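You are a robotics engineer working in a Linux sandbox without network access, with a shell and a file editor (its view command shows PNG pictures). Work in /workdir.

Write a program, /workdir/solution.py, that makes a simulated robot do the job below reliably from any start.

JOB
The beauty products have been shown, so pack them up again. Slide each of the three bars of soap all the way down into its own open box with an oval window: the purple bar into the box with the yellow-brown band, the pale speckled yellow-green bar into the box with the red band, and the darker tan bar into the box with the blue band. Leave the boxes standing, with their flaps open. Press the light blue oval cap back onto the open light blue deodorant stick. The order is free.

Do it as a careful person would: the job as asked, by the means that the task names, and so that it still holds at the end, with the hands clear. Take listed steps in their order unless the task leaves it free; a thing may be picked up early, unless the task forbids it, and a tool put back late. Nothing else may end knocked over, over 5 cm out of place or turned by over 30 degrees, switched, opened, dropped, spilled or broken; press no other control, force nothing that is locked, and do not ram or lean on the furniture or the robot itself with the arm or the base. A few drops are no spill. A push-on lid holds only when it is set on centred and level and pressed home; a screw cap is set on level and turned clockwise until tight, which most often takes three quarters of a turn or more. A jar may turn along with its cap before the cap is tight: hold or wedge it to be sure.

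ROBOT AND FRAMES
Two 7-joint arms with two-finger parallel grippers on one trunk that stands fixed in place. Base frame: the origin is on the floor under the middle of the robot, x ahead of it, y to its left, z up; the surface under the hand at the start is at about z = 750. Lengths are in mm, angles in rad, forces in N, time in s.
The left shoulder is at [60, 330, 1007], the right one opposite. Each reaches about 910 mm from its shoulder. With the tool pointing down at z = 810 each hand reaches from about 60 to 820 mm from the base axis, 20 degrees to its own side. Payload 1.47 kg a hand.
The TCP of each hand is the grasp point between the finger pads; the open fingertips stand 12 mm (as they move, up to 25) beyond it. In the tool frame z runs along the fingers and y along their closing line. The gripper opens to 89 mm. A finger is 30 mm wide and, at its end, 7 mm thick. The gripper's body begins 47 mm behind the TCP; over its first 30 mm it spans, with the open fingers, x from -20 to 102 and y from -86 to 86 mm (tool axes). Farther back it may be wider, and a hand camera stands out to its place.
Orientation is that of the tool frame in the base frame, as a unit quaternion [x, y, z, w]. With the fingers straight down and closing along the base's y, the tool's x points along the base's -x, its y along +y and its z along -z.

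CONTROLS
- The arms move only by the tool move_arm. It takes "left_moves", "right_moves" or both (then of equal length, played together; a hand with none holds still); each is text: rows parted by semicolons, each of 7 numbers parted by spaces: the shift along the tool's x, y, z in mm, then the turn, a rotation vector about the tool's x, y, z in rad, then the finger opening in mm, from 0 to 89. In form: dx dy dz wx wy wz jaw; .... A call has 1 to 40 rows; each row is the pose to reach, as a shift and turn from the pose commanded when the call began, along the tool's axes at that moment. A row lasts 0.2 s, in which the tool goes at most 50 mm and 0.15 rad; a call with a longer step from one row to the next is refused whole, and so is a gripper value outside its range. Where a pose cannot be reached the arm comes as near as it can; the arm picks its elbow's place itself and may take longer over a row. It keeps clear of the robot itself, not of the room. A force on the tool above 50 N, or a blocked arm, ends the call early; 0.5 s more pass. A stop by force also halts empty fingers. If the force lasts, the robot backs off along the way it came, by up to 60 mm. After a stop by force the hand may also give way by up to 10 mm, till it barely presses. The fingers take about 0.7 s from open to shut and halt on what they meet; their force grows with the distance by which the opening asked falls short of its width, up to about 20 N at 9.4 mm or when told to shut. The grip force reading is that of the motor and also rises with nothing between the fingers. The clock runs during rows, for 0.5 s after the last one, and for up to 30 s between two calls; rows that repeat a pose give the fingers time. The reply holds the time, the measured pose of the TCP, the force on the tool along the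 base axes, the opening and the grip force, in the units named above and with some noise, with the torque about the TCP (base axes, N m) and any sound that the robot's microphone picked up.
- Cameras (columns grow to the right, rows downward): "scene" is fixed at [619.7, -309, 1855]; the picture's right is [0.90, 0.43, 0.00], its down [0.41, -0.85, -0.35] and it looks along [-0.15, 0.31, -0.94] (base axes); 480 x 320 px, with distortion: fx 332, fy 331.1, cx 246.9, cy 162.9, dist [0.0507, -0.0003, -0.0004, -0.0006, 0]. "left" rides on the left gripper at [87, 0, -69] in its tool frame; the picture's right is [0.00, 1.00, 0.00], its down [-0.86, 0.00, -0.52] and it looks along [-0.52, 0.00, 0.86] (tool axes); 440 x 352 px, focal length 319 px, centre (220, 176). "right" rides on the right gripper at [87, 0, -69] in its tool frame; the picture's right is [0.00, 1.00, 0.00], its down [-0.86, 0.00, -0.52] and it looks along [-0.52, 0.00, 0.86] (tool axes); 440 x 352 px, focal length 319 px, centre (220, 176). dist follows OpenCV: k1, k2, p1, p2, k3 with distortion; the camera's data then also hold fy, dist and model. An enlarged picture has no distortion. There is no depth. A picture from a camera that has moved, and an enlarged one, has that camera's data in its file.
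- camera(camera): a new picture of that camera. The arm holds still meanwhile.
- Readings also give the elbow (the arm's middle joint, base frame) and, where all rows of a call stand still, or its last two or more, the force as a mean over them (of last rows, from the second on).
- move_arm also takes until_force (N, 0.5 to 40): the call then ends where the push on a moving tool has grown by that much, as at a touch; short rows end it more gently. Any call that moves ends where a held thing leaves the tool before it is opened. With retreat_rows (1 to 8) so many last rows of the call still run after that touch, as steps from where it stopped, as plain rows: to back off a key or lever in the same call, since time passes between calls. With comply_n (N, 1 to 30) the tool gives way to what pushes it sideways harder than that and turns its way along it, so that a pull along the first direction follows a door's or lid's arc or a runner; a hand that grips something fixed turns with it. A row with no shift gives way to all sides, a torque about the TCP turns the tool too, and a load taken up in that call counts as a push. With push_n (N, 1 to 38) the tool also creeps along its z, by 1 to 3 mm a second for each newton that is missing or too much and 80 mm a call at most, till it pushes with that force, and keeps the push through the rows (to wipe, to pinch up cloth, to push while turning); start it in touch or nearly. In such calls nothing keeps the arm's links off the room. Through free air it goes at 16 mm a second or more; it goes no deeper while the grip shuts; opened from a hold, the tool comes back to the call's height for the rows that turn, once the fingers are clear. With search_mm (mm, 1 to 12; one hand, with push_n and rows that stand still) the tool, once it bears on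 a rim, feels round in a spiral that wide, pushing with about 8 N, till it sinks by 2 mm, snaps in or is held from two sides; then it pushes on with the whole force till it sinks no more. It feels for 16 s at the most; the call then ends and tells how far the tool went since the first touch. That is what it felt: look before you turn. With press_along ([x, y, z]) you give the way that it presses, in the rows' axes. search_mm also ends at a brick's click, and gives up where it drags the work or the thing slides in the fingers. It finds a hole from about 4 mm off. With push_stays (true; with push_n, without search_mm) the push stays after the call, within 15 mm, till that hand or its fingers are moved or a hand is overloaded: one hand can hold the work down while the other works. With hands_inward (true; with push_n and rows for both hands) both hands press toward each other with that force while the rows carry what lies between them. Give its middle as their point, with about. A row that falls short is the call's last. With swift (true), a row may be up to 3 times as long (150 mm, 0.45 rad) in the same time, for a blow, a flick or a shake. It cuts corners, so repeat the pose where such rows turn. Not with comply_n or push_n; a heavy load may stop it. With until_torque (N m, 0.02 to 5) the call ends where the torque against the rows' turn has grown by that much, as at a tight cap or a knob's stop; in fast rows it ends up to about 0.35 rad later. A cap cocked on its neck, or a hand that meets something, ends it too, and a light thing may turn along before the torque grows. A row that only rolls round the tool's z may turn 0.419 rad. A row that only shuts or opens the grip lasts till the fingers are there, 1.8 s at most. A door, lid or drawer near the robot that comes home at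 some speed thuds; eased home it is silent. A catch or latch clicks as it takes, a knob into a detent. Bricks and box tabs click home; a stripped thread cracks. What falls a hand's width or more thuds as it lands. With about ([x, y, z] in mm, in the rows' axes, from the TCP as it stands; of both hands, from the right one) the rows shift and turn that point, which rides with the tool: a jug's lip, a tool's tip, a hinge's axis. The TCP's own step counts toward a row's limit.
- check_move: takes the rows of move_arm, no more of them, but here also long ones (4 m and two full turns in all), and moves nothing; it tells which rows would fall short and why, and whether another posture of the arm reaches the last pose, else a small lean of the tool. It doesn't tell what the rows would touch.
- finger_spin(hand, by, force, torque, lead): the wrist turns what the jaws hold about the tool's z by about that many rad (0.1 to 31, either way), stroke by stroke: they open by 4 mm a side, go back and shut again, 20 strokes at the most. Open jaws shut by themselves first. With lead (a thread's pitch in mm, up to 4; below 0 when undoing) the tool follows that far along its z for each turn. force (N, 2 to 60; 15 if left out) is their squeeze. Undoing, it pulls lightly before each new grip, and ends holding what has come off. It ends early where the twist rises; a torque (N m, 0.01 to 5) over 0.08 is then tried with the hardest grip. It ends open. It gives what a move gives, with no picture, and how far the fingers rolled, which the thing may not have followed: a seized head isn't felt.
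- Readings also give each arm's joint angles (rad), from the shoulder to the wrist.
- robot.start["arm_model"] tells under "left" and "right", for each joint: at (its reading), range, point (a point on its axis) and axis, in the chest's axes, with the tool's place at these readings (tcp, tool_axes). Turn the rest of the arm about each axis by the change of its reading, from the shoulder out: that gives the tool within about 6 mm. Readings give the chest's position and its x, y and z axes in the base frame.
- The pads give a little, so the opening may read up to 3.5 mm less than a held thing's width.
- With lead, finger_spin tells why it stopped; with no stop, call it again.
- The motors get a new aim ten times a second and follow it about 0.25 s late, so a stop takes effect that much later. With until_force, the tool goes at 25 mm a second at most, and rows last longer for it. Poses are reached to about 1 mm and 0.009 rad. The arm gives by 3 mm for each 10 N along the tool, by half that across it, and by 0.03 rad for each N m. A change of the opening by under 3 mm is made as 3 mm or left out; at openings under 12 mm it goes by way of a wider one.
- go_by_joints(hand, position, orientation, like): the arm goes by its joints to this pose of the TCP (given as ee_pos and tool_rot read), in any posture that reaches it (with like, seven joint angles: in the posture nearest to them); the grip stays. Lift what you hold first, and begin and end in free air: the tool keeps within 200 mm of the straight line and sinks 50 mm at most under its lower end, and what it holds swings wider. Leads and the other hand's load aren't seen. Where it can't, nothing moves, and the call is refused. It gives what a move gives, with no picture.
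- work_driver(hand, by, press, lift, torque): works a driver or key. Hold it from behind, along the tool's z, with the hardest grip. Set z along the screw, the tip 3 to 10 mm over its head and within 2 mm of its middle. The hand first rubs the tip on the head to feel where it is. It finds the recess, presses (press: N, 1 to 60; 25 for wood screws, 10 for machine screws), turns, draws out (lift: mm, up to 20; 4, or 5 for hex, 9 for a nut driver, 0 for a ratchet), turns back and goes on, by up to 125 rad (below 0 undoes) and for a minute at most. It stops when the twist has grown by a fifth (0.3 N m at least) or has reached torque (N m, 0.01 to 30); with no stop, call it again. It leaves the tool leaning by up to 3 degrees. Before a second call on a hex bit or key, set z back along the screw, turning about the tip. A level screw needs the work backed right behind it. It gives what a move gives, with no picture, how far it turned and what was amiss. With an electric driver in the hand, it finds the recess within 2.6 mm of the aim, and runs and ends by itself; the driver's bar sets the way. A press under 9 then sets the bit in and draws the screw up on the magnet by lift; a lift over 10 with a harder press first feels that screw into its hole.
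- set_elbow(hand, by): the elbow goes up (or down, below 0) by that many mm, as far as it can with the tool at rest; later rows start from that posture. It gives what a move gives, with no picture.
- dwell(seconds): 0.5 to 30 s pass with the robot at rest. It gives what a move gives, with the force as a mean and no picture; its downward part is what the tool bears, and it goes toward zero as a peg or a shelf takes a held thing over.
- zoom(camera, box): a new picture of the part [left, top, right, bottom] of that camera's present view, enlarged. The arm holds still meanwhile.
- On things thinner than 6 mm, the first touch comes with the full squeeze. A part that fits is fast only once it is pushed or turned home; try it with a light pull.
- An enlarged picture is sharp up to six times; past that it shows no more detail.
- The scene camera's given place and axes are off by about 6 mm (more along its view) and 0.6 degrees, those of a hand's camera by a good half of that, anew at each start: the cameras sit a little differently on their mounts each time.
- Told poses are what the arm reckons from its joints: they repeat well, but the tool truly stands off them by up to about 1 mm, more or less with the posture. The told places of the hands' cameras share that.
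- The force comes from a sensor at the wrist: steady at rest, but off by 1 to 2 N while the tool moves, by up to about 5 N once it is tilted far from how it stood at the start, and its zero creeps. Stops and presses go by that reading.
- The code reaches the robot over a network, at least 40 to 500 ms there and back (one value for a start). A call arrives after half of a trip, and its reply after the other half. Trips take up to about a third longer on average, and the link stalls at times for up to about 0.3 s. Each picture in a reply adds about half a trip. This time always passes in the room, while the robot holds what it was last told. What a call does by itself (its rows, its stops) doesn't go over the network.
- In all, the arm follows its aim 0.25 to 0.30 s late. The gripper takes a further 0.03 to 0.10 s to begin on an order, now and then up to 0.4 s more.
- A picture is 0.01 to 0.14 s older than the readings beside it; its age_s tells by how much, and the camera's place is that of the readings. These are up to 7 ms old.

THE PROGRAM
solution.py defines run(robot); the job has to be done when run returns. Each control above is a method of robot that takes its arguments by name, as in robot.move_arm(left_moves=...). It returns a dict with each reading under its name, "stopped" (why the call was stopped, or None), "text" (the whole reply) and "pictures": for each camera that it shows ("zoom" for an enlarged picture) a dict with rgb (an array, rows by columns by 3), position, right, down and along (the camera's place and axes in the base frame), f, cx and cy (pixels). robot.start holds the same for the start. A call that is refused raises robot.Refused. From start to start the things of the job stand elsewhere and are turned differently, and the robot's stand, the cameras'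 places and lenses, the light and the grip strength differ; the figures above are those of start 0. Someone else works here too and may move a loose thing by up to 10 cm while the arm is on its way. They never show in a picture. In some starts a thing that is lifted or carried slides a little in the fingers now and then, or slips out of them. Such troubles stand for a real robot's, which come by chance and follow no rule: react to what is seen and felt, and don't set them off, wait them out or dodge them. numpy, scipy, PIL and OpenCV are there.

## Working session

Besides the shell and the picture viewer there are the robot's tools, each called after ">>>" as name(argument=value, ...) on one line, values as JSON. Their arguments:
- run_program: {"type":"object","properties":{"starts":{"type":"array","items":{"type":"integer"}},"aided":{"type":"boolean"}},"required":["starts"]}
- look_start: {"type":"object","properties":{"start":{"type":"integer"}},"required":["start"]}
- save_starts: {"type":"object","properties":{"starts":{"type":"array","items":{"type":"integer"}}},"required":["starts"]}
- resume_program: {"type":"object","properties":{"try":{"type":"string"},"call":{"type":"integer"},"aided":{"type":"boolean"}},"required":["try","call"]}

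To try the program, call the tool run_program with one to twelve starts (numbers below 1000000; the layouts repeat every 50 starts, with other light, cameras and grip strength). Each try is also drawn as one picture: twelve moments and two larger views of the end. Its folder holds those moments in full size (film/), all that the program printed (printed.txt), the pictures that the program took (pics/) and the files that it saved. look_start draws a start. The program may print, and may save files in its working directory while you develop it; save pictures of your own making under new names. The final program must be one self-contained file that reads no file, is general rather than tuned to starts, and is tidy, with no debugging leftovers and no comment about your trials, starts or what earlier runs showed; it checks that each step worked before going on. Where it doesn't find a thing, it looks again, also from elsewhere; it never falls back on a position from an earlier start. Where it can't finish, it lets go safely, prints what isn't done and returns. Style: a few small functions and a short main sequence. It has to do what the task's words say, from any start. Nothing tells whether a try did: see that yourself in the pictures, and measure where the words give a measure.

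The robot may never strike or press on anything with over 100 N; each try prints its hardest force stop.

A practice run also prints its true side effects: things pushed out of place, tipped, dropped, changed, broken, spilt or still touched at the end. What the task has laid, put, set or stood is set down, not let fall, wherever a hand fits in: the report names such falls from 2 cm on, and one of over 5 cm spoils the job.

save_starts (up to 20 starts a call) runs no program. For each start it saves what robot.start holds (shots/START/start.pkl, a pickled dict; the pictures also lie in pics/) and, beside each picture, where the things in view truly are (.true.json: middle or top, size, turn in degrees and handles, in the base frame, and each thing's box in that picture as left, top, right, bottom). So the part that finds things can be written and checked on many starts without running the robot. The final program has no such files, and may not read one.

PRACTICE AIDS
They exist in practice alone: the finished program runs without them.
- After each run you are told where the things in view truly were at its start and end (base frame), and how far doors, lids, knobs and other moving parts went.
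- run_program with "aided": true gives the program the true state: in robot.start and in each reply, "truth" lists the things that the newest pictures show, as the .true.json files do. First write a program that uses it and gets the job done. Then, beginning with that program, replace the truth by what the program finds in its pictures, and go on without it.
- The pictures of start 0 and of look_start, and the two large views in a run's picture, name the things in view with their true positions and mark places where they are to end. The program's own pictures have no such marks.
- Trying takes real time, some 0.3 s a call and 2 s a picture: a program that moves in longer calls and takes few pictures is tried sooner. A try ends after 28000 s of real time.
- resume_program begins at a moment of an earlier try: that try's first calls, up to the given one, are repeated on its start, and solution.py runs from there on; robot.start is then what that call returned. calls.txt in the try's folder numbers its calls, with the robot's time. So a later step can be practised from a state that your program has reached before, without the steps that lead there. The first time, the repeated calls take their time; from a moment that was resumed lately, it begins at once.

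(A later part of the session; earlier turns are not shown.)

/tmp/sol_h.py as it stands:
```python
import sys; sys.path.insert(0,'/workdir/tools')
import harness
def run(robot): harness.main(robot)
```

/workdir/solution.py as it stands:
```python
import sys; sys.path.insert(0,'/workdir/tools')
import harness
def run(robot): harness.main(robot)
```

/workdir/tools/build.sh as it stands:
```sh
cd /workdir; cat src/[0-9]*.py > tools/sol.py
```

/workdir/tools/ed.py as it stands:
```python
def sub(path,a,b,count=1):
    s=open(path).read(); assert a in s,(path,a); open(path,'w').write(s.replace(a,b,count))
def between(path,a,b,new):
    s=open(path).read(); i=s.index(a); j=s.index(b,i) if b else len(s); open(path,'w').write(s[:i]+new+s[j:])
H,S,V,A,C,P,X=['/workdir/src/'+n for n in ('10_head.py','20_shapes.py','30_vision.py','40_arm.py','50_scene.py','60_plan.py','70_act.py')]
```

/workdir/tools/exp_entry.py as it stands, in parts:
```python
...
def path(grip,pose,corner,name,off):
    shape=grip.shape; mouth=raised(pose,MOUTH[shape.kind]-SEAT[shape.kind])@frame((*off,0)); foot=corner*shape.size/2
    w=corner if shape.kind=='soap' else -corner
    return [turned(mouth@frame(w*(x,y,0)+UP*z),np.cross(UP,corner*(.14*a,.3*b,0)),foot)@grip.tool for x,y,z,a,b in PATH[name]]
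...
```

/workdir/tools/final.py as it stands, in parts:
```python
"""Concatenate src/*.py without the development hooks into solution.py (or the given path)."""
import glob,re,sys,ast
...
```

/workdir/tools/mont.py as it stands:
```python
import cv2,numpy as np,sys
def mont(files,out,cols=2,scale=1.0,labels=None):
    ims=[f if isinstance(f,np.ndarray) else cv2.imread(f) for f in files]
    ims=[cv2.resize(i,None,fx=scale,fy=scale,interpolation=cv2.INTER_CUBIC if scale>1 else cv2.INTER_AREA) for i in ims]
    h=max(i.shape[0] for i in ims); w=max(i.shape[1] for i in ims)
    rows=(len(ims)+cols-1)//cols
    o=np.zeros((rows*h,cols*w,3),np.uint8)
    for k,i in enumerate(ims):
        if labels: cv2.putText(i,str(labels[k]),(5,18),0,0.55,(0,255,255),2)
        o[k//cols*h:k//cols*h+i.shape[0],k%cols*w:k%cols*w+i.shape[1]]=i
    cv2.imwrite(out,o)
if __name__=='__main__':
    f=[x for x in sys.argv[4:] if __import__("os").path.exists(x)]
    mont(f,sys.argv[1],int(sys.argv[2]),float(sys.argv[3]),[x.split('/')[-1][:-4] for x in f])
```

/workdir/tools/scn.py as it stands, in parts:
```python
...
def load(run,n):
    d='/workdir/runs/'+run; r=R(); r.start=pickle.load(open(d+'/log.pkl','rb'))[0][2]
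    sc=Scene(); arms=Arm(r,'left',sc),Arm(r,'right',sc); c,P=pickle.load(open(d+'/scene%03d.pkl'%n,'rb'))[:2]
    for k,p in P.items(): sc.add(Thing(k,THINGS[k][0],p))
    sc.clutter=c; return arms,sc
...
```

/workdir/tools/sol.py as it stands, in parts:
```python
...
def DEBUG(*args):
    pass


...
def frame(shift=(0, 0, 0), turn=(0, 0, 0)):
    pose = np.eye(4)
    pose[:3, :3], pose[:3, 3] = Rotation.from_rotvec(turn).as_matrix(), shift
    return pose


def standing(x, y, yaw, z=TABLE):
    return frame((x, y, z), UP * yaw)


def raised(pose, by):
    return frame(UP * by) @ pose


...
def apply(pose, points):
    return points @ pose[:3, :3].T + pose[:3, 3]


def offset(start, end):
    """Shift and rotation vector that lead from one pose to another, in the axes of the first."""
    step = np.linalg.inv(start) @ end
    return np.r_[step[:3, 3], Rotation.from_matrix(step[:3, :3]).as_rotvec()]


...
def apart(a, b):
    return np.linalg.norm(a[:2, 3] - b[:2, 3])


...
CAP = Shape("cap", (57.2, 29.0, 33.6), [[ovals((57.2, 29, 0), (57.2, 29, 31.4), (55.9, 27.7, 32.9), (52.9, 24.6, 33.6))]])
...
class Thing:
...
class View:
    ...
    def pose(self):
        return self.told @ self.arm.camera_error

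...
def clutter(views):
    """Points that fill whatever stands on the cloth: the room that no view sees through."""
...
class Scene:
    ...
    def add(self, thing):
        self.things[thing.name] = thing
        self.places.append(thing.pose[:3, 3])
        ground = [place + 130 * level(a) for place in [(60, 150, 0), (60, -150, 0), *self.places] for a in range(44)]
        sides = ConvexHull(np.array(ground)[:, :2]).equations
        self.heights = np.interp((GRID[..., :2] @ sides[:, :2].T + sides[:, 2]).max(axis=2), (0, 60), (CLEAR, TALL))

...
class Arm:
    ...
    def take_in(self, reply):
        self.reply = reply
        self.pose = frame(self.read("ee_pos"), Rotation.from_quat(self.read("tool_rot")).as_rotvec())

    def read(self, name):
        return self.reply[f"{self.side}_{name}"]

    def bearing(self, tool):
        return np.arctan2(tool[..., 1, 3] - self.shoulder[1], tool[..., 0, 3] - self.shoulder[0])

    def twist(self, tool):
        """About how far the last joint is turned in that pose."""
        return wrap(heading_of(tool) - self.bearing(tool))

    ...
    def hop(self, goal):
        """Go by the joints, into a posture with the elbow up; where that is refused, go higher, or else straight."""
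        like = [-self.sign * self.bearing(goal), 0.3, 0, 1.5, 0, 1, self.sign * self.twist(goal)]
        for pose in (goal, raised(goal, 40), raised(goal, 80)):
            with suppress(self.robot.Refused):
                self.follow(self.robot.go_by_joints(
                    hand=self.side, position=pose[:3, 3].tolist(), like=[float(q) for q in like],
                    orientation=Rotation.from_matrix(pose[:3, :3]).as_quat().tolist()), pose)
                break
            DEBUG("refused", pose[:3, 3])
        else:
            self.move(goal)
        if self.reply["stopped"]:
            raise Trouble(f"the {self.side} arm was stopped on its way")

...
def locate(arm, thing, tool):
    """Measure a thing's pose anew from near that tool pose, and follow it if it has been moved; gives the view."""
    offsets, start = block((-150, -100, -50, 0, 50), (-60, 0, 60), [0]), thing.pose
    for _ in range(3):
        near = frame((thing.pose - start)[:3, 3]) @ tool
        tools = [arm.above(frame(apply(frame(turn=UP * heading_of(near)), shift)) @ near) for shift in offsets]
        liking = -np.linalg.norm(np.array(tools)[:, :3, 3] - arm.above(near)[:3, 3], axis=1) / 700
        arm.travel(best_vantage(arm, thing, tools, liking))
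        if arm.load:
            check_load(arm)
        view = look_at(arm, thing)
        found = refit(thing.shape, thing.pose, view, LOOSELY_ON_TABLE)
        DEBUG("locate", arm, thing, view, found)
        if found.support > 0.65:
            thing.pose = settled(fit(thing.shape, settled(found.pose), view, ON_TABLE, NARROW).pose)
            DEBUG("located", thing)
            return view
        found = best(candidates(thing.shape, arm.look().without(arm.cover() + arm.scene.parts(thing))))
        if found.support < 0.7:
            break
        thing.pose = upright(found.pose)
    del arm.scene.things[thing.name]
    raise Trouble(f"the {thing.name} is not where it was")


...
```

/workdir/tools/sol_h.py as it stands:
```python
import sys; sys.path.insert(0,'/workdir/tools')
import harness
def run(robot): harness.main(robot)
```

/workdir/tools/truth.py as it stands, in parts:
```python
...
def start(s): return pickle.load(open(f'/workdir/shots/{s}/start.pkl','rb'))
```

```bash
cd /workdir && sed -n '290,308p' runs/035_start4014/log.txt | cut -c1-300 | sed "s/{'left_mean.*//"; grep -a "refused" runs/035_start4014/dbg.txt | awk 'NR%3==1'; sed -n '/^828/,$p' runs/035_start4016/dbg.txt | cut -c1-220 | sed 's/  */ /g'
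```

```text
290 592.5 move_arm {'right_moves': '1 rows'} [[354.8, 31.3, 864.9], [0.0, 0.5, 0.3], 47.2, [1.108, 0.07, -0.087, 2.784, 0.346, -0.494, -0.134]]  
291 594.0 move_arm {'right_moves': '3 rows'} [[354.6, 31.0, 912.5], [0.1, 0.1, 0.1], 47.2, [1.119, -0.096, -0.002, 2.74, 0.757, -0.349, -0.485]]  
292 None zoom {'camera': 'right', 'box': [108, 175, 330, 352]}   {'1.98 times; it has an f, cx and cy of its own': ''}
293 595.6 move_arm {'right_moves': '3 rows'} [[354.7, 31.6, 853.7], [-0.1, 0.6, 0.8], 47.2, [1.117, 0.129, -0.103, 2.786, 0.3, -0.56, -0.08]]  
294 None zoom {'camera': 'right', 'box': [83, 135, 353, 352]}   {'1.62 times; it has an f, cx and cy of its own': ''}
295 599.0 move_arm {'right_moves': '12 rows', 'until_force': 5.0} [[356.3, 33.6, 810.4], [0.3, 0.1, 0.6], 47.2, [1.065, 0.325, -0.077, 2.751, 0.202, -0.714, 0.012]]  
296 600.4 move_arm {'right_moves': '1 rows'} [[356.5, 33.4, 810.3], [0.4, -0.4, 0.7], 25.1, [1.056, 0.325, -0.077, 2.752, 0.185, -0.716, 0.012]]  
297 None zoom {'camera': 'right', 'box': [71, 119, 362, 352]}   {'1.51 times; it has an f, cx and cy of its own': ''}
298 602.5 move_arm {'right_moves': '5 rows'} [[354.6, 32.3, 852.7], [0.0, 0.1, -0.9], 25.1, [1.107, 0.133, -0.091, 2.784, 0.302, -0.562, -0.084]]  
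299 604.3 move_arm {'right_moves': '3 rows'} [[354.9, 32.3, 945.2], [0.4, 0.3, -0.7], 24.8, [0.951, -0.14, 0.243, 2.532, 1.606, -0.264, -1.288]]  
300 606.2 move_arm {'right_moves': '3 rows'} [[389.5, -43.7, 946.0], [0.5, 0.6, -0.7], 24.8, [0.899, -0.178, 0.209, 2.578, 1.719, -0.398, -1.241]]  
301 608.4 move_arm {'right_moves': '4 rows'} [[527.4, -21.5, 945.9], [0.4, 0.1, -0.9], 24.8, [0.723, 0.218, 0.147, 2.047, 1.944, -0.415, -1.611]]  
302 610.4 move_arm {'right_moves': '4 rows'} [[663.9, 1.1, 945.9], [0.6, 0.1, -0.5], 24.8, [0.475, 0.733, 0.368, 1.236, 2.14, -0.695, -2.03]]  
303 None zoom {'camera': 'right', 'box': [71, 119, 362, 352]}   {'1.51 times; it has an f, cx and cy of its own': ''}
304 None zoom {'camera': 'right', 'box': [201, 51, 423, 228]}   {'1.98 times; it has an f, cx and cy of its own': ''}
305 612.7 move_arm {'right_moves': '6 rows'} [[698.1, -7.6, 950.3], [0.3, 0.0, -0.9], 24.8, [0.492, 1.093, 0.541, 0.553, 2.145, -1.019, -2.447]]  {'right hand out of reach, approached as far as the arm can': 'row 2 (row 2: the arm is stretched; short by 4.0 mm and 0.017 rad)'}
306 615.9 move_arm {'right_moves': '4 rows'} [[552.9, -27.1, 950.3], [0.0, 0.2, -0.9], 24.8, [0.517, 0.328, 0.325, 1.836, 2.138, -0.543, -1.946]]  
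307 617.9 move_arm {'right_moves': '4 rows'} [[406.8, -48.5, 949.0], [0.3, -0.1, -0.9], 24.8, [0.62, -0.117, 0.396, 2.398, 2.107, -0.4, -1.737]]  
308 619.9 move_arm {'right_moves': '3 rows'} [[356.6, 33.4, 947.7], [0.0, 0.3, -0.7], 24.8, [0.838, -0.079, 0.258, 2.29, 2.409, -0.288, -2.183]]  
299 t604 cpu182 refused [389.97 -43.29 945.34]
300 t606 cpu182 refused [527.31 -20.97 945.32]
301 t608 cpu182 refused [664.65   1.36 945.3 ]
305 t613 cpu183 refused [552.8  -27.5  949.57]
306 t616 cpu183 refused [407.49 -47.39 948.85]
307 t618 cpu183 refused [356.89  32.82 947.39]
828 t1734 cpu608 plan tan:lT0(0.2+0.1)
833 t1753 cpu609 locate l tan soap 1.00 seen 1.00 [-9.11 -5.49 -0.5 0.04 -0.04 -1.46] vs oatmeal soap [ 0.4 0.7 -0.4] dyaw -0.5 tilt 180
833 t1753 cpu609 located vs oatmeal soap [0.4 0.5 0.1] dyaw -0.5 tilt 180
835 t1755 cpu609 check l tan soap 0.95 seen 1.00 [-0.07 -0.4 -0.04 0. 0. -0.02] vs oatmeal soap [0.6 0.2 0.1] dyaw -0.5 tilt 180
838 t1759 cpu609 held 0.97 [-0. 0.1 -0.7 0.03 -0.18 -0.14] belief vs oatmeal soap [ 0.3 0.1 -0. ] dyaw 0.2 tilt 179
838 t1759 cpu609 calibrate left [-3.42 2.27 8.24 -0.17 -0.07 0.25]
843 t1766 cpu610 held 0.96 [-0.01 -0.03 0.07 0.01 -0.03 -0.08] belief vs oatmeal soap [0.5 0.4 0.1] dyaw -0.1 tilt 180
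844 t1766 cpu610 locate l blue box 0.95 seen 1.00 [ 0.24 0.3 -1.19 -0.13 -0.08 -0.28] vs oatmeal soap box [-0.2 0.1 -0.5] dyaw -0.5 tilt 0
844 t1766 cpu610 located vs oatmeal soap box [-0.6 -0.1 0.6] dyaw -0.5 tilt 0
846 t1769 cpu610 held 0.94 [ 0.05 0.03 -0.1 0.02 0.2 -0.12] belief vs oatmeal soap [ 0.1 0.5 -0.2] dyaw 0.3 tilt 161
847 t1769 cpu610 check l blue box 0.92 seen 0.49 [-0.71 -0.14 -0.06 0.02 0.01 0.29] vs oatmeal soap box [-0.5 0.6 0.6] dyaw -0.2 tilt 0
848 t1775 cpu610 inside [30.58] stopped in row 26 (lef [0.2, -0.4, 0.1] [0.4, -0.1, 0.2]
848 t1775 cpu610 SAY the tan soap caught on the blue box
851 t1778 cpu610 held 0.95 [ 1.4 -0.02 0.97 0.12 -2.38 -0.11] belief vs oatmeal soap [ 0.5 0.4 -1.6] dyaw 0.5 tilt 178
851 t1778 cpu610 slid vs oatmeal soap [ 0.7 0.5 -0.7] dyaw 0.4 tilt 178
852 t1778 cpu610 locate l blue box 0.95 seen 1.00 [-2.05 -2.3 -1.21 -0.13 -0.09 -0.16] vs oatmeal soap box [ 0.2 0.7 -0.6] dyaw -0.6 tilt 0
852 t1778 cpu610 located vs oatmeal soap box [-0.2 0.5 0.6] dyaw -0.6 tilt 0
854 t1781 cpu610 held 0.87 [ 0.19 0.08 -0.13 0.07 -0.35 -0.08] belief vs oatmeal soap [0.3 0.1 0.1] dyaw -0.3 tilt 162
855 t1781 cpu610 check l blue box 0.91 seen 0.57 [-0.61 0.05 -0.06 0.01 0.01 0.27] vs oatmeal soap box [0.1 1. 0.6] dyaw -0.3 tilt 0
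856 t1788 cpu610 inside [26.3] stopped in row 29 (lef [0.0, -0.4, 1.2] [0.2, 0.2, 0.3]
856 t1788 cpu610 SAY the tan soap caught on the blue box
859 t1791 cpu610 held 0.97 [ 0.42 0.07 0.09 0.08 -0.69 -0.04] belief vs oatmeal soap [ 0.9 0. -0.7] dyaw 0.4 tilt 179
860 t1791 cpu610 locate l blue box 0.94 seen 1.00 [ 1.98 -2.62 -1.35 -0.15 -0.09 -0.27] vs oatmeal soap box [-0.3 0.7 -0.7] dyaw 0.1 tilt 0
860 t1791 cpu610 located vs oatmeal soap box [-0.7 0.6 0.6] dyaw 0.2 tilt 0
862 t1794 cpu611 held 0.87 [ 0.54 0.09 -0.04 0.05 -0.87 -0.06] belief vs oatmeal soap [ 0.2 0. -0.2] dyaw -0.6 tilt 162
863 t1794 cpu611 check l blue box 0.91 seen 0.56 [-0.21 0.15 -0.07 0.01 0.01 0.28] vs oatmeal soap box [-0.4 0.7 0.6] dyaw 0.5 tilt 0
864 t1802 cpu611 inside [26.6] stopped in row 33 (lef [0.2, -0.1, 1.5] [0.4, 0.2, 0.8]
864 t1802 cpu611 SAY the tan soap caught on the blue box
867 t1805 cpu611 held 0.97 [ 0.47 0.07 0.1 0.07 -0.72 -0.05] belief vs oatmeal soap [ 0.3 -0.2 -0.6] dyaw 0.2 tilt 179
868 t1805 cpu611 locate l blue box 0.94 seen 1.00 [ 1.99 -4.39 -1.06 -0.13 -0.06 -2.69] vs oatmeal soap box [-0.4 0.5 -0.4] dyaw -0.5 tilt 0
868 t1805 cpu611 located vs oatmeal soap box [-0.7 0.3 0.6] dyaw -0.5 tilt 0
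870 t1808 cpu611 held 0.87 [ 0.56 0.11 -0.08 0.06 -0.8 -0.06] belief vs oatmeal soap [ 0.8 0. -0.7] dyaw -0.4 tilt 161
871 t1808 cpu611 check l blue box 0.91 seen 0.58 [-0. -0.06 -0.07 0.01 0.01 0.27] vs oatmeal soap box [-0.7 0.4 0.6] dyaw -0.3 tilt 0
873 t1820 cpu611 inside [1.1] None [0.0, -0.4, -0.4] [0.3, 0.0, 0.7]
877 t1824 cpu611 locate l blue box 0.97 seen 0.96 [ 0.73 0. -1.41 0.03 -0.04 -0.64] vs oatmeal soap box [-0. 0.7 -0.8] dyaw -0.2 tilt 0
877 t1824 cpu611 located vs oatmeal soap box [-0.3 0.4 0.6] dyaw 0.0 tilt 0
881 t1834 cpu611 press [-0.36] stopped in row 16 (lef [0.3, -0.4, 1.1] [0.4, -0.2, 0.5]
```

```bash
cd /workdir && d=runs/035_start4016; python tools/mont.py view/a.png 3 0.8 $d/d84[4-7]*.jpg $d/d85[2-5]*.jpg >/dev/null; sed -n '845,850p;856p;864p;873p' $d/log.txt | cut -c1-420; python - <<'EOF'
import pickle,numpy as np
L=pickle.load(open('/workdir/runs/035_start4016/log.pkl','rb'))
for i in (844,846,847,848,849,851,852,855,856,857,860,863,864,865,868,873):
    print(i,[(t['name'][8:],t['centre'],t['yaw'],t['tilt']) for t in L[i][2].get('truth',[]) if t['name'] in('oatmeal soap','oatmeal soap box') and 'centre' in t], L[i][2].get('left_moment'))
EOF
```

```text
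845 1768.8 move_arm {'left_moves': '5 rows'} [[480.6, -91.1, 888.1], [0.1, -0.3, -0.7], 24.8, [0.695, 0.305, 0.091, 2.009, -0.01, 0.496, -1.196]]  
846 None zoom {'camera': 'left', 'box': [47, 54, 420, 352]}   {'1.18 times; it has an f, cx and cy of its own': ''}
847 None zoom {'camera': 'left', 'box': [70, 50, 365, 286]}   {'1.49 times; it has an f, cx and cy of its own': ''}
848 1775.1 move_arm {'left_moves': '40 rows', 'until_force': 4.0} [[482.0, -88.8, 876.0], [0.2, -0.4, 0.1], 24.8, [0.707, 0.382, 0.082, 1.873, -0.044, 0.693, -1.171]] stopped in row 26 (left hand): the force on the tool changed by as much as was asked; the commanded pose now lies on the row's line, as far along as the tool got {'stopped in row 26 (left hand)': "the force on the tool changed by as much as was asked; t
849 1776.7 move_arm {'left_moves': '4 rows'} [[481.7, -89.1, 895.2], [0.1, -0.3, -0.9], 24.8, [0.702, 0.354, 0.087, 1.854, -0.04, 0.74, -1.175]]  
850 1778.4 move_arm {'left_moves': '4 rows'} [[436.2, -75.9, 942.8], [0.2, -0.2, -0.7], 24.8, [0.721, 0.297, 0.117, 1.737, -0.04, 1.108, -1.131]]  
856 1788.3 move_arm {'left_moves': '40 rows', 'until_force': 4.0} [[480.0, -99.0, 872.3], [0.0, -0.4, 1.2], 24.8, [0.689, 0.468, 0.143, 1.723, -0.155, 0.869, -1.077]] stopped in row 29 (left hand): the force on the tool changed by as much as was asked; the commanded pose now lies on the row's line, as far along as the tool got {'stopped in row 29 (left hand)': "the force on the tool changed by as much as was asked; t
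864 1801.8 move_arm {'left_moves': '40 rows', 'until_force': 4.0} [[476.1, -98.5, 872.6], [0.2, -0.1, 1.5], 24.8, [0.621, 0.466, 0.22, 1.73, -0.171, 0.876, -1.075]] stopped in row 33 (left hand): the force on the tool changed by as much as was asked; the commanded pose now lies on the row's line, as far along as the tool got {'stopped in row 33 (left hand)': "the force on the tool changed by as much as was asked; the
873 1819.8 move_arm {'left_moves': '11 rows', 'until_force': 4.0} [[483.4, -99.0, 847.1], [0.0, -0.4, -0.4], 24.8, [0.534, 0.576, 0.302, 1.632, -0.157, 0.946, -1.154]]  
844 [('soap', [436.0, -76.0, 913.0], -113.0, 180), ('soap box', [492.0, -100.0, 783.0], -113.0, 0)] None
846 [('soap', [487.0, -98.0, 859.0], -115.0, 161), ('soap box', [492.0, -100.0, 783.0], -113.0, 0)] None
847 [('soap', [487.0, -98.0, 859.0], -115.0, 161), ('soap box', [492.0, -100.0, 783.0], -113.0, 0)] None
848 [('soap', [486.0, -92.0, 847.0], -114.0, 170), ('soap box', [490.0, -98.0, 783.0], -113.0, 0)] [0.07, 0.04, 0.0]
849 [('soap', [486.0, -93.0, 867.0], -114.0, 170), ('soap box', [490.0, -98.0, 783.0], -113.0, 0)] [0.05, 0.04, 0.0]
851 [('soap', [436.0, -76.0, 914.0], -114.0, 178), ('soap box', [490.0, -98.0, 783.0], -113.0, 0)] None
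852 [('soap', [436.0, -75.0, 914.0], -114.0, 178), ('soap box', [490.0, -98.0, 783.0], -113.0, 0)] None
855 [('soap', [485.0, -95.0, 858.0], -112.0, 162), ('soap box', [490.0, -98.0, 783.0], -113.0, 0)] None
856 [('soap', [483.0, -99.0, 843.0], -113.0, 173), ('soap box', [487.0, -99.0, 783.0], -114.0, 0)] [0.08, 0.05, 0.0]
857 [('soap', [482.0, -99.0, 862.0], -113.0, 174), ('soap box', [487.0, -99.0, 783.0], -114.0, 0)] [0.01, 0.05, 0.0]
860 [('soap', [434.0, -73.0, 912.0], -114.0, 179), ('soap box', [487.0, -99.0, 783.0], -114.0, 0)] None
863 [('soap', [481.0, -96.0, 857.0], -112.0, 162), ('soap box', [487.0, -99.0, 783.0], -114.0, 0)] None
864 [('soap', [478.0, -99.0, 844.0], -114.0, 174), ('soap box', [482.0, -99.0, 783.0], -116.0, 0)] [0.1, 0.05, 0.0]
865 [('soap', [478.0, -99.0, 863.0], -114.0, 174), ('soap box', [482.0, -99.0, 783.0], -116.0, 0)] [0.03, 0.06, -0.01]
868 [('soap', [431.0, -75.0, 913.0], -114.0, 179), ('soap box', [482.0, -99.0, 783.0], -116.0, 0)] None
873 [('soap', [483.0, -99.0, 818.0], -117.0, 179), ('soap box', [481.0, -100.0, 784.0], -117.0, 1)] [0.06, 0.02, 0.0]
```

View /workdir/view/a.png

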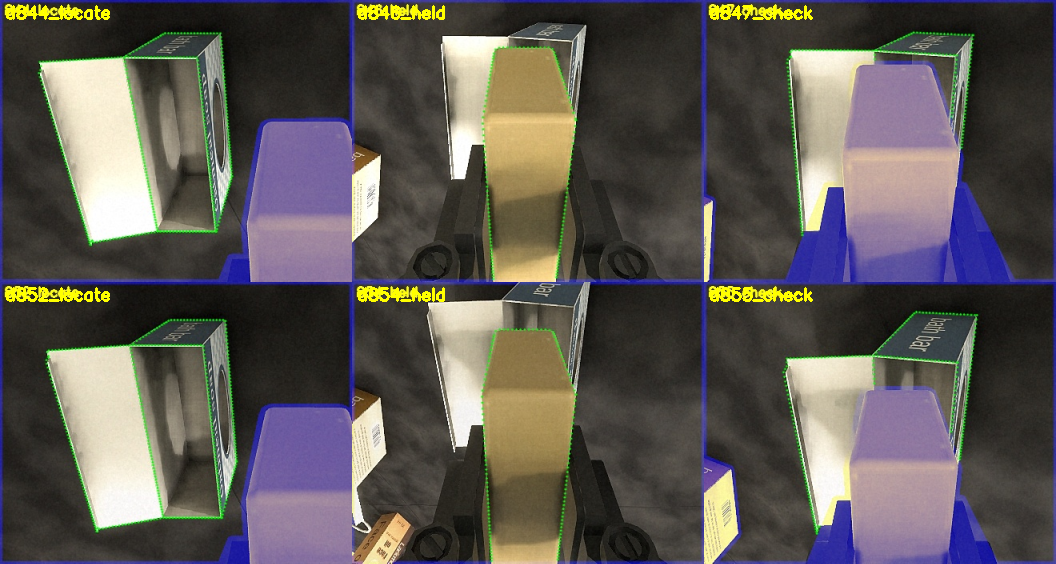

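```bash
cd /workdir && python - <<'EOF'
import sys; sys.path.insert(0,'tools')
from ed import *
sub(A,"for pose in (goal, raised(goal, 40), raised(goal, 80)):","for pose in (goal, raised(goal, 50), raised(goal, 150)):")
T='/workdir/src/35_table.py'
sub(T,"""        self.places.append(thing.pose[:3, 3])
""","""        self.clutter = self.clutter[cKDTree(apply(thing.pose, thing.shape.points)).query(self.clutter)[0] > 12]
        self.places.append(thing.pose[:3, 3])
""")
sub(C,"""            DEBUG("located", thing)
""","""            DEBUG("located", thing)
            if apart(start, thing.pose) > 20:
                arm.scene.add(thing)
""")
import pickle
L=pickle.load(open('runs/035_start4014/log.pkl','rb'))
G=[(list(L[i][2]['right_ee_pos']),list(L[i][2]['right_tool_rot'])) for i in (300,301,302)]
open('solution.py','w').write(f"""import sys; sys.path.insert(0,'/workdir/tools')
from sol import *
np.set_printoptions(precision=2,suppress=True)
def run(robot):
    scene=Scene(); arm=Arm(robot,'right',scene)
    print(arm.pose[:3,3], arm.read('joint angles'))
    def attempt(label,goal,like=None):
        like=like or [-arm.sign*arm.bearing(goal),0.3,0,1.5,0,1,arm.sign*arm.twist(goal)]
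        try:
            r=robot.go_by_joints(hand='right',position=goal[:3,3].tolist(),like=[float(q) for q in like],orientation=Rotation.from_matrix(goal[:3,:3]).as_quat().tolist())
            arm.take_in(r); print(label,'ok',r['clock'],arm.read('joint angles'),arm.read('gripper_width')); return True
        except robot.Refused as e: print(label,'refused',str(e)[:40])
    for p,q in {G}:
        goal=frame(p,Rotation.from_quat(q).as_rotvec())
        any(attempt(h,raised(goal,h)) for h in (0,100,150,200,280))
""")
EOF
sh tools/build.sh; python - <<'EOF'
import sys; sys.path.insert(0,'/workdir/tools')
from sol import *
s=Scene(); s.add(Thing('a',CAP,standing(400,0,0))); print(s.clutter.shape)
EOF
```

```text
(0, 3)
```

>>> resume_program(try="035_start4014", call=299, aided=true)

```text
start 4014: the program ran to its end; ended at 607 s after 15 calls; force stops 0; side effects: lavender soap is still touched; picture: runs/036_start4014/film.png
truly, at the start (base frame, mm): lavender soap middle [374.0, 189.0, 778.0], turned -62.0 degrees; mint soap middle [346.0, -227.0, 778.0], turned -84.0 degrees; mint soap box top [516.0, -105.0, 752.0], turned -45.0 degrees; oatmeal soap middle [489.0, 341.0, 778.0], turned 56.0 degrees; oatmeal soap box top [465.0, 50.0, 752.0], turned -94.0 degrees; deodorant stick middle [583.0, 191.0, 802.0], turned -109.0 degrees; mint soap box flap middle [538.0, -83.0, 823.0], turned to 160.0 degrees (shut 0.0, open 160.0); mint soap box middle [516.0, -105.0, 783.0], turned -45.0 degrees; oatmeal soap box flap middle [496.0, 48.0, 823.0], turned to 160.0 degrees (shut 0.0, open 160.0); deodorant cap middle [520.0, 190.0, 767.0], turned -90.0 degrees; oatmeal soap box middle [465.0, 50.0, 783.0], turned -94.0 degrees; perfume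 vial middle [571.0, -257.0, 758.0], turned -93.0 degrees; body butter jar lid middle [667.0, 260.0, 808.0], turned -76.0 degrees; perfume cap middle [615.0, -259.0, 758.0], turned -93.0 degrees; perfume sample box flap middle [573.0, -311.0, 759.0], turned to 0.0 degrees (shut 0.0, open 160.0); face sponge box flap middle [735.0, -247.0, 854.0], turned to -0.0 degrees (shut 0.0, open 160.0)
truly, at the end (base frame, mm): lavender soap middle [359.0, 37.0, 911.0], turned -135.0 degrees; mint soap middle [513.0, -109.0, 780.0], turned -45.0 degrees; oatmeal soap middle [465.0, 49.0, 780.0], turned -94.0 degrees; oatmeal soap box top [465.0, 48.0, 752.0], turned -94.0 degrees; deodorant stick middle [583.0, 192.0, 802.0], turned -109.0 degrees; oatmeal soap box flap middle [496.0, 46.0, 823.0], turned to 160.0 degrees (shut 0.0, open 160.0); oatmeal soap box middle [465.0, 48.0, 783.0], turned -94.0 degrees; mint soap box flap middle [535.0, -85.0, 823.0], turned to 160.0 degrees (shut 0.0, open 160.0); mint soap box middle [513.0, -107.0, 783.0], turned -45.0 degrees; deodorant cap middle [583.0, 192.0, 846.0], turned -108.0 degrees; perfume vial middle [571.0, -257.0, 758.0], turned -93.0 degrees; body butter jar lid middle [667.0, 260.0, 808.0], turned -76.0 degrees; body butter jar middle [667.0, 260.0, 780.0], turned -76.0 degrees
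truly, parts that move: mint soap box flap turns from 0 (shut) to 160 (open) degrees: 160 at the start, 160 to 160 on the way, 160 at the end; oatmeal soap box flap turns from 0 (shut) to 160 (open) degrees: 160 at the start, 160 to 160 on the way, 160 at the end; perfume sample box flap turns from 0 (shut) to 160 (open) degrees: 0 at the start, 0 to 0 on the way, 0 at the end; face sponge box flap turns from 0 (shut) to 160 (open) degrees: -0 at the start, -0 to -0 on the way, -0 at the end; yellow cage lid turns from 0 (shut) to 105 (open) degrees: -0 at the start, -0 to -0 on the way, -0 at the end; face oil box flap turns from 0 (shut) to 160 (open) degrees: -0 at the start, -0 to -0 on the way, -0 at the end; lavender soap box flap turns from 0 (shut) to 160 (open) degrees: 160 at the start, 160 to 160 on the way, 160 at the end
[355.   32.2 945.2] [0.951, -0.14, 0.243, 2.532, 1.606, -0.264, -1.288]
0 refused it found no way there; nothing moved
100 refused it found no way there; nothing moved
150 refused it found no way there; nothing moved
200 refused it found no way there; nothing moved
280 refused it found no way there; nothing moved
0 refused it found no way there; nothing moved
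100 refused it found no way there; nothing moved
150 refused it found no way there; nothing moved
200 refused it found no way there; nothing moved
280 refused it found no way there; nothing moved
0 refused it found no way there; nothing moved
100 refused it found no way there; nothing moved
150 refused it found no way there; nothing moved
200 refused it found no way there; nothing moved
280 refused it found no way there; nothing moved
```

```bash
cd /workdir && cat > tools/fk.py <<'EOF'
import sys,pickle; sys.path.insert(0,'/workdir/tools')
from sol import *
np.set_printoptions(precision=2,suppress=True,linewidth=150)
def model(start,side):
    m=start['arm_model'][side]; J=m['joints'] if 'joints' in m else m
    return m
def make(start,side):
    m=start['arm_model'][side]; J=m['joints']
    T0=np.eye(4); T0[:3,3]=m['tcp']; T0[:3,:3]=np.array(m['tool_axes']).T
    C=np.eye(4); C[:3,3]=start['chest position']; C[:3,:3]=np.array(start['chest axes']).T
    def fk(q):
        T=np.eye(4)
        for j,a in zip(J,q): T=T@frame(j['point'],np.array(j['axis'])*(a-j['at']))@frame(-np.array(j['point']))
        return C@T@T0
    return fk
def ik(fk,goal,like):
    q=np.array(like,float)
    for w in (1,.1,.003): q=least_squares(lambda q:np.r_[offset(goal,fk(q))*(.01,.01,.01,3,3,3),w*(q-like)],q).x
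    return q
if __name__=='__main__':
    L=pickle.load(open('runs/035_start4014/log.pkl','rb')); st=L[0][2]
    m=st['arm_model']['right']; print(type(m),list(m)[:5] if isinstance(m,dict) else m[0]); print([j['range'] for j in m['joints']])
    fk=make(st,'right'); q0=np.array(L[299][2]['right_joint angles']); print(fk(q0)[:3,3])
    class R: start=st
    arm=Arm(R,'right',Scene())
    for i in (300,301,302):
        r=L[i][2]; goal=frame(r['right_ee_pos'],Rotation.from_quat(r['right_tool_rot']).as_rotvec())
        like=[-arm.sign*arm.bearing(goal),0.3,0,1.5,0,1,arm.sign*arm.twist(goal)]
        q=ik(fk,goal,like); print(np.array(like),q,offset(goal,fk(q)))
        print(np.array([fk(q0+(q-q0)*t)[:3,3] for t in np.linspace(0,1,6)]).round().tolist())
EOF
python tools/fk.py
```

```text
<class 'dict'> ['at', 'range', 'point', 'axis', 'slides']Traceback (most recent call last):
  File "/workdir/tools/fk.py", line 22, in <module>
    m=st['arm_model']['right']; print(type(m),list(m)[:5] if isinstance(m,dict) else m[0]); print([j['range'] for j in m['joints']])
                                                                                                                       ~^^^^^^^^^^
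KeyError: 'joints'
```

```bash
cd /workdir && python - <<'EOF'
s=open('tools/fk.py').read()
s=s.replace("J=m['joints']\n","J=[dict(at=a,point=p,axis=x) for a,p,x in zip(m['at'],m['point'],m['axis'])]\n").replace("print(type(m),list(m)[:5] if isinstance(m,dict) else m[0]); print([j['range'] for j in m['joints']])","print(list(m),m['range'])")
open('tools/fk.py','w').write(s)
EOF
python tools/fk.py
```

```text
['at', 'range', 'point', 'axis', 'slides', 'tcp', 'tool_axes'] [[-3.05433, 3.05433], [-2.02458, 2.05949], [-3.05433, 3.05433], [-0.05236, 3.15905], [-3.05433, 3.05433], [-1.65806, 3.10669], [-3.05433, 3.05433]]
[355.13  32.67 946.07]
[0.72 0.3  0.   1.5  0.   1.   0.23] [ 0.17 -0.44  0.62  2.86 -0.03 -0.11  0.38] [ 0.  0. -0.  0. -0. -0.]
[[355.0, 33.0, 946.0], [380.0, 24.0, 970.0], [393.0, 15.0, 984.0], [397.0, 2.0, 985.0], [395.0, -16.0, 972.0], [390.0, -44.0, 946.0]]
[0.58 0.3  0.   1.5  0.   1.   0.24] [ 0.58  0.05 -0.08  2.29 -1.33  0.11  1.45] [ 0. -0. -0. -0. -0. -0.]
[[355.0, 33.0, 946.0], [406.0, 69.0, 988.0], [435.0, 88.0, 1007.0], [459.0, 82.0, 999.0], [488.0, 44.0, 973.0], [527.0, -21.0, 946.0]]
[0.5  0.3  0.   1.5  0.   1.   0.31] [ 1.04  0.47 -0.59  1.91 -0.32  0.1   0.71] [ 0.  0.  0.  0. -0. -0.]
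[[355.0, 33.0, 946.0], [422.0, 66.0, 966.0], [488.0, 80.0, 973.0], [550.0, 73.0, 968.0], [608.0, 47.0, 956.0], [664.0, 1.0, 946.0]]
```

```bash
cd /workdir && python - <<'EOF'
s=open('solution.py').read()
i=s.index("    for p,q in"); G=s[i:].split('\n')[0]
s=s[:i].replace("print(label,'refused',str(e)[:40])","print(label,'refused',end='; ')")+G+"""
        goal=frame(p,Rotation.from_quat(q).as_rotvec()); b,t=arm.bearing(goal),-arm.twist(goal); now=list(arm.read('joint angles'))
        likes=dict(canon=[b,.3,0,1.5,0,1,t],low=[b,0,0,2.3,0,.2,t],neg=[b,0,0,2.3,0,-.4,t],mix=[b,.3,0,1.5]+now[4:],now=now)
        any(attempt(h,goal,l) for h,l in likes.items())
"""
open('solution.py','w').write(s)
EOF
```

```text
(no output)
```

>>> resume_program(try="035_start4014", call=299, aided=true)

```text
start 4014: the program ran to its end; ended at 612 s after 12 calls; force stops 0; side effects: lavender soap is still touched; picture: runs/037_start4014/film.png
truly, at the start (base frame, mm): lavender soap middle [374.0, 189.0, 778.0], turned -62.0 degrees; mint soap middle [346.0, -227.0, 778.0], turned -84.0 degrees; mint soap box top [516.0, -105.0, 752.0], turned -45.0 degrees; oatmeal soap middle [489.0, 341.0, 778.0], turned 56.0 degrees; oatmeal soap box top [465.0, 50.0, 752.0], turned -94.0 degrees; deodorant stick middle [583.0, 191.0, 802.0], turned -109.0 degrees; mint soap box flap middle [538.0, -83.0, 823.0], turned to 160.0 degrees (shut 0.0, open 160.0); mint soap box middle [516.0, -105.0, 783.0], turned -45.0 degrees; oatmeal soap box flap middle [496.0, 48.0, 823.0], turned to 160.0 degrees (shut 0.0, open 160.0); deodorant cap middle [520.0, 190.0, 767.0], turned -90.0 degrees; oatmeal soap box middle [465.0, 50.0, 783.0], turned -94.0 degrees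; perfume vial middle [571.0, -257.0, 758.0], turned -93.0 degrees; body butter jar lid middle [667.0, 260.0, 808.0], turned -76.0 degrees; perfume cap middle [615.0, -259.0, 758.0], turned -93.0 degrees; perfume sample box flap middle [573.0, -311.0, 759.0], turned to 0.0 degrees (shut 0.0, open 160.0); face sponge box flap middle [735.0, -247.0, 854.0], turned to -0.0 degrees (shut 0.0, open 160.0)
truly, at the end (base frame, mm): lavender soap middle [670.0, 2.0, 911.0], turned -169.0 degrees; lavender soap box top [779.0, -38.0, 752.0], turned -169.0 degrees; mint soap middle [513.0, -109.0, 780.0], turned -45.0 degrees; oatmeal soap middle [465.0, 49.0, 780.0], turned -94.0 degrees; deodorant stick middle [583.0, 192.0, 802.0], turned -109.0 degrees; lavender soap box flap middle [785.0, -68.0, 823.0], turned to 160.0 degrees (shut 0.0, open 160.0); mint soap box flap middle [535.0, -85.0, 823.0], turned to 160.0 degrees (shut 0.0, open 160.0); lavender soap box middle [779.0, -38.0, 783.0], turned -169.0 degrees; oatmeal soap box flap middle [496.0, 46.0, 823.0], turned to 160.0 degrees (shut 0.0, open 160.0); face oil box flap middle [828.0, 121.0, 844.0], turned to -0.0 degrees (shut 0.0, open 160.0); deodorant cap middle [583.0, 192.0, 846.0], turned -108.0 degrees; oil dropper middle [800.0, 159.0, 802.0], turned -76.0 degrees; mint soap box middle [513.0, -107.0, 783.0], turned -45.0 degrees; face oil box middle [828.0, 121.0, 796.0], turned -81.0 degrees; oatmeal soap box middle [465.0, 48.0, 783.0], turned -94.0 degrees; face oil bottle middle [800.0, 159.0, 780.0], turned -76.0 degrees
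truly, parts that move: mint soap box flap turns from 0 (shut) to 160 (open) degrees: 160 at the start, 160 to 160 on the way, 160 at the end; oatmeal soap box flap turns from 0 (shut) to 160 (open) degrees: 160 at the start, 160 to 160 on the way, 160 at the end; perfume sample box flap turns from 0 (shut) to 160 (open) degrees: 0 at the start, 0 to 0 on the way, 0 at the end; face sponge box flap turns from 0 (shut) to 160 (open) degrees: -0 at the start, -0 to -0 on the way, -0 at the end; lavender soap box flap turns from 0 (shut) to 160 (open) degrees: 160 at the start, 160 to 160 on the way, 160 at the end; face oil box flap turns from 0 (shut) to 160 (open) degrees: -0 at the start, -0 to -0 on the way, -0 at the end
[355.   32.4 945.7] [0.951, -0.14, 0.243, 2.531, 1.613, -0.264, -1.295]
canon refused; low refused; neg refused; mix ok 606.7 [0.042, -0.265, 0.937, 2.433, 2.386, -0.241, -1.909] 25.1
canon refused; low refused; neg refused; mix ok 609.8 [0.984, 0.229, -0.155, 2.002, 2.133, -0.372, -1.78] 24.8
canon refused; low refused; neg refused; mix ok 612.2 [0.55, 0.726, 0.236, 1.21, 2.272, -0.663, -2.107] 24.8
```

```bash
cd /workdir && python - <<'EOF'
s=open('solution.py').read()
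i=s.index("        likes=dict(")
s=s[:i]+"""        canon=np.array([b,.3,0,1.5,0,1,t]); now=np.array(now)
        any(attempt(h,goal,list(canon+(now-canon)*h)) for h in (0,.25,.5,.75))
"""
open('solution.py','w').write(s)
EOF
```

```text
(no output)
```

>>> resume_program(try="035_start4014", call=299, aided=true)

```text
start 4014: the program ran to its end; ended at 611 s after 10 calls; force stops 0; side effects: lavender soap is still touched; picture: runs/038_start4014/film.png
truly, at the start (base frame, mm): lavender soap middle [374.0, 189.0, 778.0], turned -62.0 degrees; mint soap middle [346.0, -227.0, 778.0], turned -84.0 degrees; mint soap box top [516.0, -105.0, 752.0], turned -45.0 degrees; oatmeal soap middle [489.0, 341.0, 778.0], turned 56.0 degrees; oatmeal soap box top [465.0, 50.0, 752.0], turned -94.0 degrees; deodorant stick middle [583.0, 191.0, 802.0], turned -109.0 degrees; mint soap box flap middle [538.0, -83.0, 823.0], turned to 160.0 degrees (shut 0.0, open 160.0); mint soap box middle [516.0, -105.0, 783.0], turned -45.0 degrees; oatmeal soap box flap middle [496.0, 48.0, 823.0], turned to 160.0 degrees (shut 0.0, open 160.0); deodorant cap middle [520.0, 190.0, 767.0], turned -90.0 degrees; oatmeal soap box middle [465.0, 50.0, 783.0], turned -94.0 degrees; perfume vial middle [571.0, -257.0, 758.0], turned -93.0 degrees; body butter jar lid middle [667.0, 260.0, 808.0], turned -76.0 degrees; perfume cap middle [615.0, -259.0, 758.0], turned -93.0 degrees; perfume sample box flap middle [573.0, -311.0, 759.0], turned to 0.0 degrees (shut 0.0, open 160.0); face sponge box flap middle [735.0, -247.0, 854.0], turned to -0.0 degrees (shut 0.0, open 160.0)
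truly, at the end (base frame, mm): lavender soap middle [670.0, 3.0, 912.0], turned -169.0 degrees; lavender soap box top [779.0, -38.0, 752.0], turned -169.0 degrees; mint soap middle [513.0, -109.0, 780.0], turned -45.0 degrees; oatmeal soap middle [465.0, 49.0, 780.0], turned -94.0 degrees; deodorant stick middle [583.0, 192.0, 802.0], turned -109.0 degrees; lavender soap box flap middle [785.0, -68.0, 823.0], turned to 160.0 degrees (shut 0.0, open 160.0); mint soap box flap middle [535.0, -85.0, 823.0], turned to 160.0 degrees (shut 0.0, open 160.0); lavender soap box middle [779.0, -38.0, 783.0], turned -169.0 degrees; oatmeal soap box flap middle [496.0, 46.0, 823.0], turned to 160.0 degrees (shut 0.0, open 160.0); face oil box flap middle [828.0, 121.0, 844.0], turned to -0.0 degrees (shut 0.0, open 160.0); deodorant cap middle [583.0, 192.0, 846.0], turned -108.0 degrees; oil dropper middle [800.0, 159.0, 802.0], turned -76.0 degrees; mint soap box middle [513.0, -107.0, 783.0], turned -45.0 degrees; face oil box middle [828.0, 121.0, 796.0], turned -81.0 degrees; oatmeal soap box middle [465.0, 48.0, 783.0], turned -94.0 degrees; face oil bottle middle [800.0, 159.0, 780.0], turned -76.0 degrees
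truly, parts that move: mint soap box flap turns from 0 (shut) to 160 (open) degrees: 160 at the start, 160 to 160 on the way, 160 at the end; oatmeal soap box flap turns from 0 (shut) to 160 (open) degrees: 160 at the start, 160 to 160 on the way, 160 at the end; perfume sample box flap turns from 0 (shut) to 160 (open) degrees: 0 at the start, 0 to 0 on the way, 0 at the end; face sponge box flap turns from 0 (shut) to 160 (open) degrees: -0 at the start, -0 to -0 on the way, -0 at the end; lavender soap box flap turns from 0 (shut) to 160 (open) degrees: 160 at the start, 160 to 160 on the way, 160 at the end; face oil box flap turns from 0 (shut) to 160 (open) degrees: -0 at the start, -0 to -0 on the way, -0 at the end
[355.   32.4 945.7] [0.951, -0.14, 0.243, 2.531, 1.613, -0.264, -1.295]
0 refused; 0.25 refused; 0.5 refused; 0.75 ok 606.1 [1.248, -0.176, -0.124, 2.581, 1.677, -0.454, -1.216] 25.1
0 refused; 0.25 ok 608.3 [0.192, 0.276, 0.74, 2.07, 1.758, -0.541, -1.499] 24.8
0 refused; 0.25 refused; 0.5 refused; 0.75 ok 610.7 [0.227, 0.841, 0.834, 1.285, 1.74, -0.876, -1.873] 24.8
```

```bash
cd /workdir && sed -i 's/for pose in (goal, raised(goal, 50), raised(goal, 150)):/for pose in (goal, raised(goal, 40), raised(goal, 80)):/' src/40_arm.py && sh tools/build.sh && cp tools/sol_h.py solution.py
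```

```text
(no output)
```

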